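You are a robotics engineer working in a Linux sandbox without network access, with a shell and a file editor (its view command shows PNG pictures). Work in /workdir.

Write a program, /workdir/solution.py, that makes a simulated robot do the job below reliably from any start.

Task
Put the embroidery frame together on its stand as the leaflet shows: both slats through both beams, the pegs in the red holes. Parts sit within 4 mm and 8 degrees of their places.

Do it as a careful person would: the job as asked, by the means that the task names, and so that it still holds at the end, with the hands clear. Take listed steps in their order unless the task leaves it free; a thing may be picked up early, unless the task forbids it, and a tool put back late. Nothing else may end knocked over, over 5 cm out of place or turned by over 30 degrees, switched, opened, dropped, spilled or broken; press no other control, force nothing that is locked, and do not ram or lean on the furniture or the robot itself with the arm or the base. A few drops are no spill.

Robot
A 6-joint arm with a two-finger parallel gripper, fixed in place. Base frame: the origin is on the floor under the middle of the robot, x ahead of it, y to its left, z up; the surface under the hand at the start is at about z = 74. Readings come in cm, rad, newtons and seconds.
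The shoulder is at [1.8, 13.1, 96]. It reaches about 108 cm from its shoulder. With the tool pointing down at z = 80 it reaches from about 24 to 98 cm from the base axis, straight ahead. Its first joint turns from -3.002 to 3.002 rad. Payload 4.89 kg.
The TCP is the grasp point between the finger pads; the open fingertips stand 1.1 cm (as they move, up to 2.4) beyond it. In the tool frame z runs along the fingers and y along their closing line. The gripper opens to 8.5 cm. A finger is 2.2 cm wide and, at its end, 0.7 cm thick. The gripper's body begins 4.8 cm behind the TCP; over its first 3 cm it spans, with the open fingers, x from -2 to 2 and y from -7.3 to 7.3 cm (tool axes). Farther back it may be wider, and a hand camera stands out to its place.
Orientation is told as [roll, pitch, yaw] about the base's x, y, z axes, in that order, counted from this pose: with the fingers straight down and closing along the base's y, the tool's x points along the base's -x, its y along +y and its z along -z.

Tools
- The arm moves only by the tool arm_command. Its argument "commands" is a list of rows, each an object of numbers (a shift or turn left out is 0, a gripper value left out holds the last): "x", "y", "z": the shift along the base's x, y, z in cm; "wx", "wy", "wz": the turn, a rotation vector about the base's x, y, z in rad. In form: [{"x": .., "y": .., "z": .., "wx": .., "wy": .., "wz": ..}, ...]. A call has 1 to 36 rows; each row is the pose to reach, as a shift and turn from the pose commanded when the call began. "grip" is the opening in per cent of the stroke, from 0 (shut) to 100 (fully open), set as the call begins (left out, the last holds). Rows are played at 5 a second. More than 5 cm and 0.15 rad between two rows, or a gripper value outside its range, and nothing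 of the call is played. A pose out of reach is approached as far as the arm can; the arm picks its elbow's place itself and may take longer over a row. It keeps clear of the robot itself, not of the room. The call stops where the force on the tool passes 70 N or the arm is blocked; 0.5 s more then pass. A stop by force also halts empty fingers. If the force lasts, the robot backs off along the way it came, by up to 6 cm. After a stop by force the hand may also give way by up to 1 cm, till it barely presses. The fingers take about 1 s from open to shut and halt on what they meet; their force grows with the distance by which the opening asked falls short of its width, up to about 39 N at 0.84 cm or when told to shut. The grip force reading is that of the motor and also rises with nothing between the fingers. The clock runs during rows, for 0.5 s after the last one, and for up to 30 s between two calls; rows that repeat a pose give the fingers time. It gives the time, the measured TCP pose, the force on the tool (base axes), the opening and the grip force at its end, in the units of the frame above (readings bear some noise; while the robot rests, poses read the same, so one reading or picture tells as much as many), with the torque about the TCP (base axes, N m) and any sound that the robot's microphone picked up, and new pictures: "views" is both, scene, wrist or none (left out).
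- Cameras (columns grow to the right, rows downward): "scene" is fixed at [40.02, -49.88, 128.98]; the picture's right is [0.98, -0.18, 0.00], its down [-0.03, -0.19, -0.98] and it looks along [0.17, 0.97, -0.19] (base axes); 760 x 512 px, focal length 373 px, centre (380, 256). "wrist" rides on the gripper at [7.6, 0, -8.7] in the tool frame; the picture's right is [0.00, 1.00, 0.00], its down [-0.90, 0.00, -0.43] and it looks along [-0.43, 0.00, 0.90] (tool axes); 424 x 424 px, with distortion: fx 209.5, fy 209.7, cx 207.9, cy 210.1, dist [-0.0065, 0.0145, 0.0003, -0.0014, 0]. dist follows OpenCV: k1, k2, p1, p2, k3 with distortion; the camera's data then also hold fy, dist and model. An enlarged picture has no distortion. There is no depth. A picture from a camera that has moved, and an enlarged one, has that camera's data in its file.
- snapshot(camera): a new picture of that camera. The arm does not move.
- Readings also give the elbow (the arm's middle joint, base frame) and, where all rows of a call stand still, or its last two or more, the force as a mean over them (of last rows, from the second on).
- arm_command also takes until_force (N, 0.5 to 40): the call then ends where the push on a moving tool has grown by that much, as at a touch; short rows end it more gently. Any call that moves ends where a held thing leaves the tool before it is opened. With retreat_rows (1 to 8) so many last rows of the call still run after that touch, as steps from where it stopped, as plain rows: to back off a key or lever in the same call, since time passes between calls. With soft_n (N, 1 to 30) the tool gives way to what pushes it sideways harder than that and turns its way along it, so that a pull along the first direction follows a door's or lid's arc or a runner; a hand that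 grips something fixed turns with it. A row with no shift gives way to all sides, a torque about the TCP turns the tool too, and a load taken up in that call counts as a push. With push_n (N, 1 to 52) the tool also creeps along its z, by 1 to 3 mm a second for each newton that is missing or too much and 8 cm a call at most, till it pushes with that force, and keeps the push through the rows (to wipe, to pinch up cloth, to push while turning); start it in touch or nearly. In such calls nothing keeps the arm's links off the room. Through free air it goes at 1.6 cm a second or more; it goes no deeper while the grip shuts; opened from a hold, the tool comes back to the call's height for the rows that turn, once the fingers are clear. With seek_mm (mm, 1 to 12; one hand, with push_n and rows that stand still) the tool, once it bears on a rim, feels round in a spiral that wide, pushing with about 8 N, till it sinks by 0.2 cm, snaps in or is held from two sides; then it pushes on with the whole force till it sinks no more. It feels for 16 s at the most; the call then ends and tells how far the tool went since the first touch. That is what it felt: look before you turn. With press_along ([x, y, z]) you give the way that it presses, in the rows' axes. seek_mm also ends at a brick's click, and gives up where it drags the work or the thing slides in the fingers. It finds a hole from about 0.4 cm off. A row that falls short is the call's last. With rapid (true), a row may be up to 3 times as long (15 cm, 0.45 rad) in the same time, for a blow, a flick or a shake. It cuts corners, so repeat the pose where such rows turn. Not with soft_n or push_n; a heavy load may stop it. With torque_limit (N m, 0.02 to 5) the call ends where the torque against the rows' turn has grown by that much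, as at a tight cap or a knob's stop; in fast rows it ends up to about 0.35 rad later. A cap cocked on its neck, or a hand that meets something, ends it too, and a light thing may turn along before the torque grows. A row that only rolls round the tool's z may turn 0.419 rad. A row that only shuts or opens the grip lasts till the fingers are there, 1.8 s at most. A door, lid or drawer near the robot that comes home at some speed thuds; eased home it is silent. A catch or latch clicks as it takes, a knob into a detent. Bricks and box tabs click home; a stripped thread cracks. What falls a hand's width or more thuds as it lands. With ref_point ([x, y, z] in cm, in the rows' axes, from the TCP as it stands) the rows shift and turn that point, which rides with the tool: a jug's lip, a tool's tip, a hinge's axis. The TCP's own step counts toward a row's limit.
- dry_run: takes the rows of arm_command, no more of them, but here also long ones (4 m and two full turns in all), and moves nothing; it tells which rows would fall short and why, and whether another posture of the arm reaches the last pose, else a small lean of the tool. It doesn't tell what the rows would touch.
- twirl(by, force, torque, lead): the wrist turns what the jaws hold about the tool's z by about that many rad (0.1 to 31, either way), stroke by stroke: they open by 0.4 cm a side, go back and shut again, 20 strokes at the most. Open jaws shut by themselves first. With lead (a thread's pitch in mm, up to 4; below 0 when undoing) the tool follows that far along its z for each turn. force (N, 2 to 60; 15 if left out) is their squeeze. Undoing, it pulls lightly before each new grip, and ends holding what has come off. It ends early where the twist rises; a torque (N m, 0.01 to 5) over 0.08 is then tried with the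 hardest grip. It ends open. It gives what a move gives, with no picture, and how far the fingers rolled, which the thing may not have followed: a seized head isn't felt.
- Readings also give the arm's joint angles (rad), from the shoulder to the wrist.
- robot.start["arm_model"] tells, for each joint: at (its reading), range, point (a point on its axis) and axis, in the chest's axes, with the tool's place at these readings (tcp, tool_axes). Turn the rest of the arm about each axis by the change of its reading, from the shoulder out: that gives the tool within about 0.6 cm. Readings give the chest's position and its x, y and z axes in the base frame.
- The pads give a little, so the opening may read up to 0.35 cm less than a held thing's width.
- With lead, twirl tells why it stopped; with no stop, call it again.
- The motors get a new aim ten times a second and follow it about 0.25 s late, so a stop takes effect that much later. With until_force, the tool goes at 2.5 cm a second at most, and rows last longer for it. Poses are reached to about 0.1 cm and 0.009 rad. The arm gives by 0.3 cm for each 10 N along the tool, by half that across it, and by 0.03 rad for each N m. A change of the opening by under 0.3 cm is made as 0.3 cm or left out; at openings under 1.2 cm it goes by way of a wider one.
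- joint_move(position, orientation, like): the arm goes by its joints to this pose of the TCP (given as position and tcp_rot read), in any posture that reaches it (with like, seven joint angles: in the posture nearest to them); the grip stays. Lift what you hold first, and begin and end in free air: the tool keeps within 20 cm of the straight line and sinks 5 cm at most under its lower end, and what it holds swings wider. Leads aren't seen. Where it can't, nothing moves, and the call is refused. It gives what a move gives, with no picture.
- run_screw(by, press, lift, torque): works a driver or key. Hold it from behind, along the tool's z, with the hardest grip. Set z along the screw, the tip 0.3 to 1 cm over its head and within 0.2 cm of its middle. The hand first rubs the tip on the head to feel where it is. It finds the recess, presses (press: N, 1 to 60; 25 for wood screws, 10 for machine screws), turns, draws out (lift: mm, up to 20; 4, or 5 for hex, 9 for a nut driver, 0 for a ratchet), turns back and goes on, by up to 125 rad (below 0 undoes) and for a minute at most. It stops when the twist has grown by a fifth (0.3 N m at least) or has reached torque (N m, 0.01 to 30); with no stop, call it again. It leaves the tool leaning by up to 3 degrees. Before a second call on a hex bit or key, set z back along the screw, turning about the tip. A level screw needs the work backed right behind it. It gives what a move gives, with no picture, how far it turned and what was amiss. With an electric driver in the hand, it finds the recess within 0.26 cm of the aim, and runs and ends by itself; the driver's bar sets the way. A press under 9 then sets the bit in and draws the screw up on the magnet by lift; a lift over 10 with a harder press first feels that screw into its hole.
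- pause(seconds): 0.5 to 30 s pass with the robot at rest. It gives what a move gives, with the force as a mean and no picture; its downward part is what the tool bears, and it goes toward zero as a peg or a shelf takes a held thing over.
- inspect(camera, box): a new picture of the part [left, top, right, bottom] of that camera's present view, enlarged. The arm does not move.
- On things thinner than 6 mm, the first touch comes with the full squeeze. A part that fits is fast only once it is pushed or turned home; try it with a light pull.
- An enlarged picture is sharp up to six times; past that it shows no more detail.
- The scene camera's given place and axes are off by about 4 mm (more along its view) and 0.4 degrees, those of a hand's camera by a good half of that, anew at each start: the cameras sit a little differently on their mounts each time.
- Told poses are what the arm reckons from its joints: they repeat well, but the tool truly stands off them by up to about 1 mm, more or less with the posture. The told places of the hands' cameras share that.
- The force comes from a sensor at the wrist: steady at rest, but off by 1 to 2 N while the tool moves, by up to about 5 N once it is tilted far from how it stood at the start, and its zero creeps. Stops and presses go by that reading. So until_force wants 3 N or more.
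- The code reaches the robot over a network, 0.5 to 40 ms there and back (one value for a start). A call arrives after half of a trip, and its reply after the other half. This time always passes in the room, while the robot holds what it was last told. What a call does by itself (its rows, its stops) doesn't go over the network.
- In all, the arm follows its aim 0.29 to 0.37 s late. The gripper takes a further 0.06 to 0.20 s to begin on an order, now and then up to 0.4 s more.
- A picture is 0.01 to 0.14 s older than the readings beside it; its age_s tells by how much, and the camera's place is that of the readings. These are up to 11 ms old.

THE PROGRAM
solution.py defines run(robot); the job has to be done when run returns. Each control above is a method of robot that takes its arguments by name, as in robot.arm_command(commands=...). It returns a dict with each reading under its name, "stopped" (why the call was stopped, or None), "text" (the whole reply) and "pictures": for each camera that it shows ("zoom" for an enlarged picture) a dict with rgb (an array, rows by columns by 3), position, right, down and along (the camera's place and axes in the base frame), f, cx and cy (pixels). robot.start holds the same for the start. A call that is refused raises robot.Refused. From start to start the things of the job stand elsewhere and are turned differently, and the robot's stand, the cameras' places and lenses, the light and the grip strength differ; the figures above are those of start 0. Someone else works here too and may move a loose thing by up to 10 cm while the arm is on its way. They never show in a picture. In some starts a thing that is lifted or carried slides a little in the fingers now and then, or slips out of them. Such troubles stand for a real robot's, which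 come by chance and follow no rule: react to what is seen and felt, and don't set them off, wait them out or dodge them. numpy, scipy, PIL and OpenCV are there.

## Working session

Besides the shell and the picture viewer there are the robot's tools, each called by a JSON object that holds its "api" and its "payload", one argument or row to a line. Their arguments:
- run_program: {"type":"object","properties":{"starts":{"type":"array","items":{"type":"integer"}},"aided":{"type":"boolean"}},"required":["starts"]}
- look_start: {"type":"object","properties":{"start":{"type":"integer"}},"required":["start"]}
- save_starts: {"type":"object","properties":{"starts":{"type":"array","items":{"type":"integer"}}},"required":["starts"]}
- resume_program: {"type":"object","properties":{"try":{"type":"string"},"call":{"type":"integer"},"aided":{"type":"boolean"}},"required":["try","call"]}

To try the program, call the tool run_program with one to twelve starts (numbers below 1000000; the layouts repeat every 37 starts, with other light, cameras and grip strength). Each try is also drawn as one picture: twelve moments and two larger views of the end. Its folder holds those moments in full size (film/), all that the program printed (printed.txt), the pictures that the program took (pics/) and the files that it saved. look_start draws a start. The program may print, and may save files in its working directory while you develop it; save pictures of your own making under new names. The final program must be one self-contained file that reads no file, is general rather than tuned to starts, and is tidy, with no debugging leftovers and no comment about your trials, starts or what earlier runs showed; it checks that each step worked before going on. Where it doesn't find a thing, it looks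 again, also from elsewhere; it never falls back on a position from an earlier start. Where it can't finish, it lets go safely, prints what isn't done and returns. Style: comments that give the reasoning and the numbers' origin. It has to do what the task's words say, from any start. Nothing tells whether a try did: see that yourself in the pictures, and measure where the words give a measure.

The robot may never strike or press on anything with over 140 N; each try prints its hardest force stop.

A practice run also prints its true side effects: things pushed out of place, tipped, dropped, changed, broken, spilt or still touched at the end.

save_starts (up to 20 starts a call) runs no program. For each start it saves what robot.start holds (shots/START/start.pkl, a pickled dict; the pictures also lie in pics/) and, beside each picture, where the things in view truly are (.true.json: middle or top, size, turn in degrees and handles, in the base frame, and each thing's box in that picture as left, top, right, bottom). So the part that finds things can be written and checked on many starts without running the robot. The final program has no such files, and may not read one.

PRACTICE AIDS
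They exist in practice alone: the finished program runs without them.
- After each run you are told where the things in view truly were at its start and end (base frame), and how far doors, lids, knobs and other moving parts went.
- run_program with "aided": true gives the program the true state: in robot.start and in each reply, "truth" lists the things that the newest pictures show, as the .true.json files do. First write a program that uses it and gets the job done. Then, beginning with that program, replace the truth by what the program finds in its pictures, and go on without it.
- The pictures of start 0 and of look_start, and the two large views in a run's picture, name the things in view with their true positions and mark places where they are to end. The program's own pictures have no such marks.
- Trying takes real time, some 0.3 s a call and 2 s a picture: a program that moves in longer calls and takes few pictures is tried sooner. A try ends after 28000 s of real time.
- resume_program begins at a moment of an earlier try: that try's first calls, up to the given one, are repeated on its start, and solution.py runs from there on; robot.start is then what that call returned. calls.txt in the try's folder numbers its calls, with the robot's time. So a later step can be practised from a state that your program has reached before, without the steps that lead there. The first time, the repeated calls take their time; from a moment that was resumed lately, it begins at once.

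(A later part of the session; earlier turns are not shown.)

View /workdir/my/s.png

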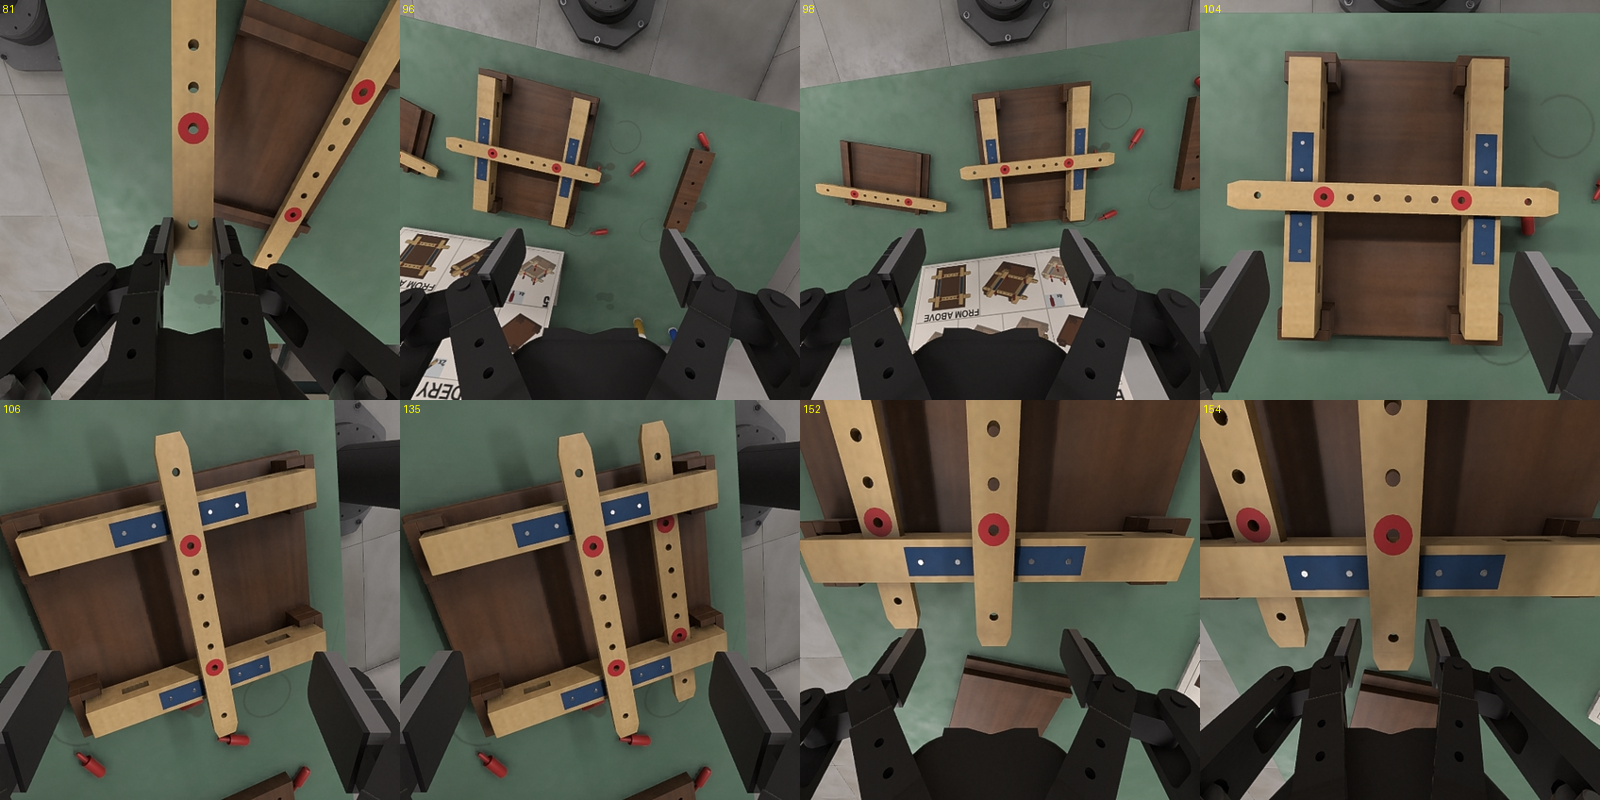

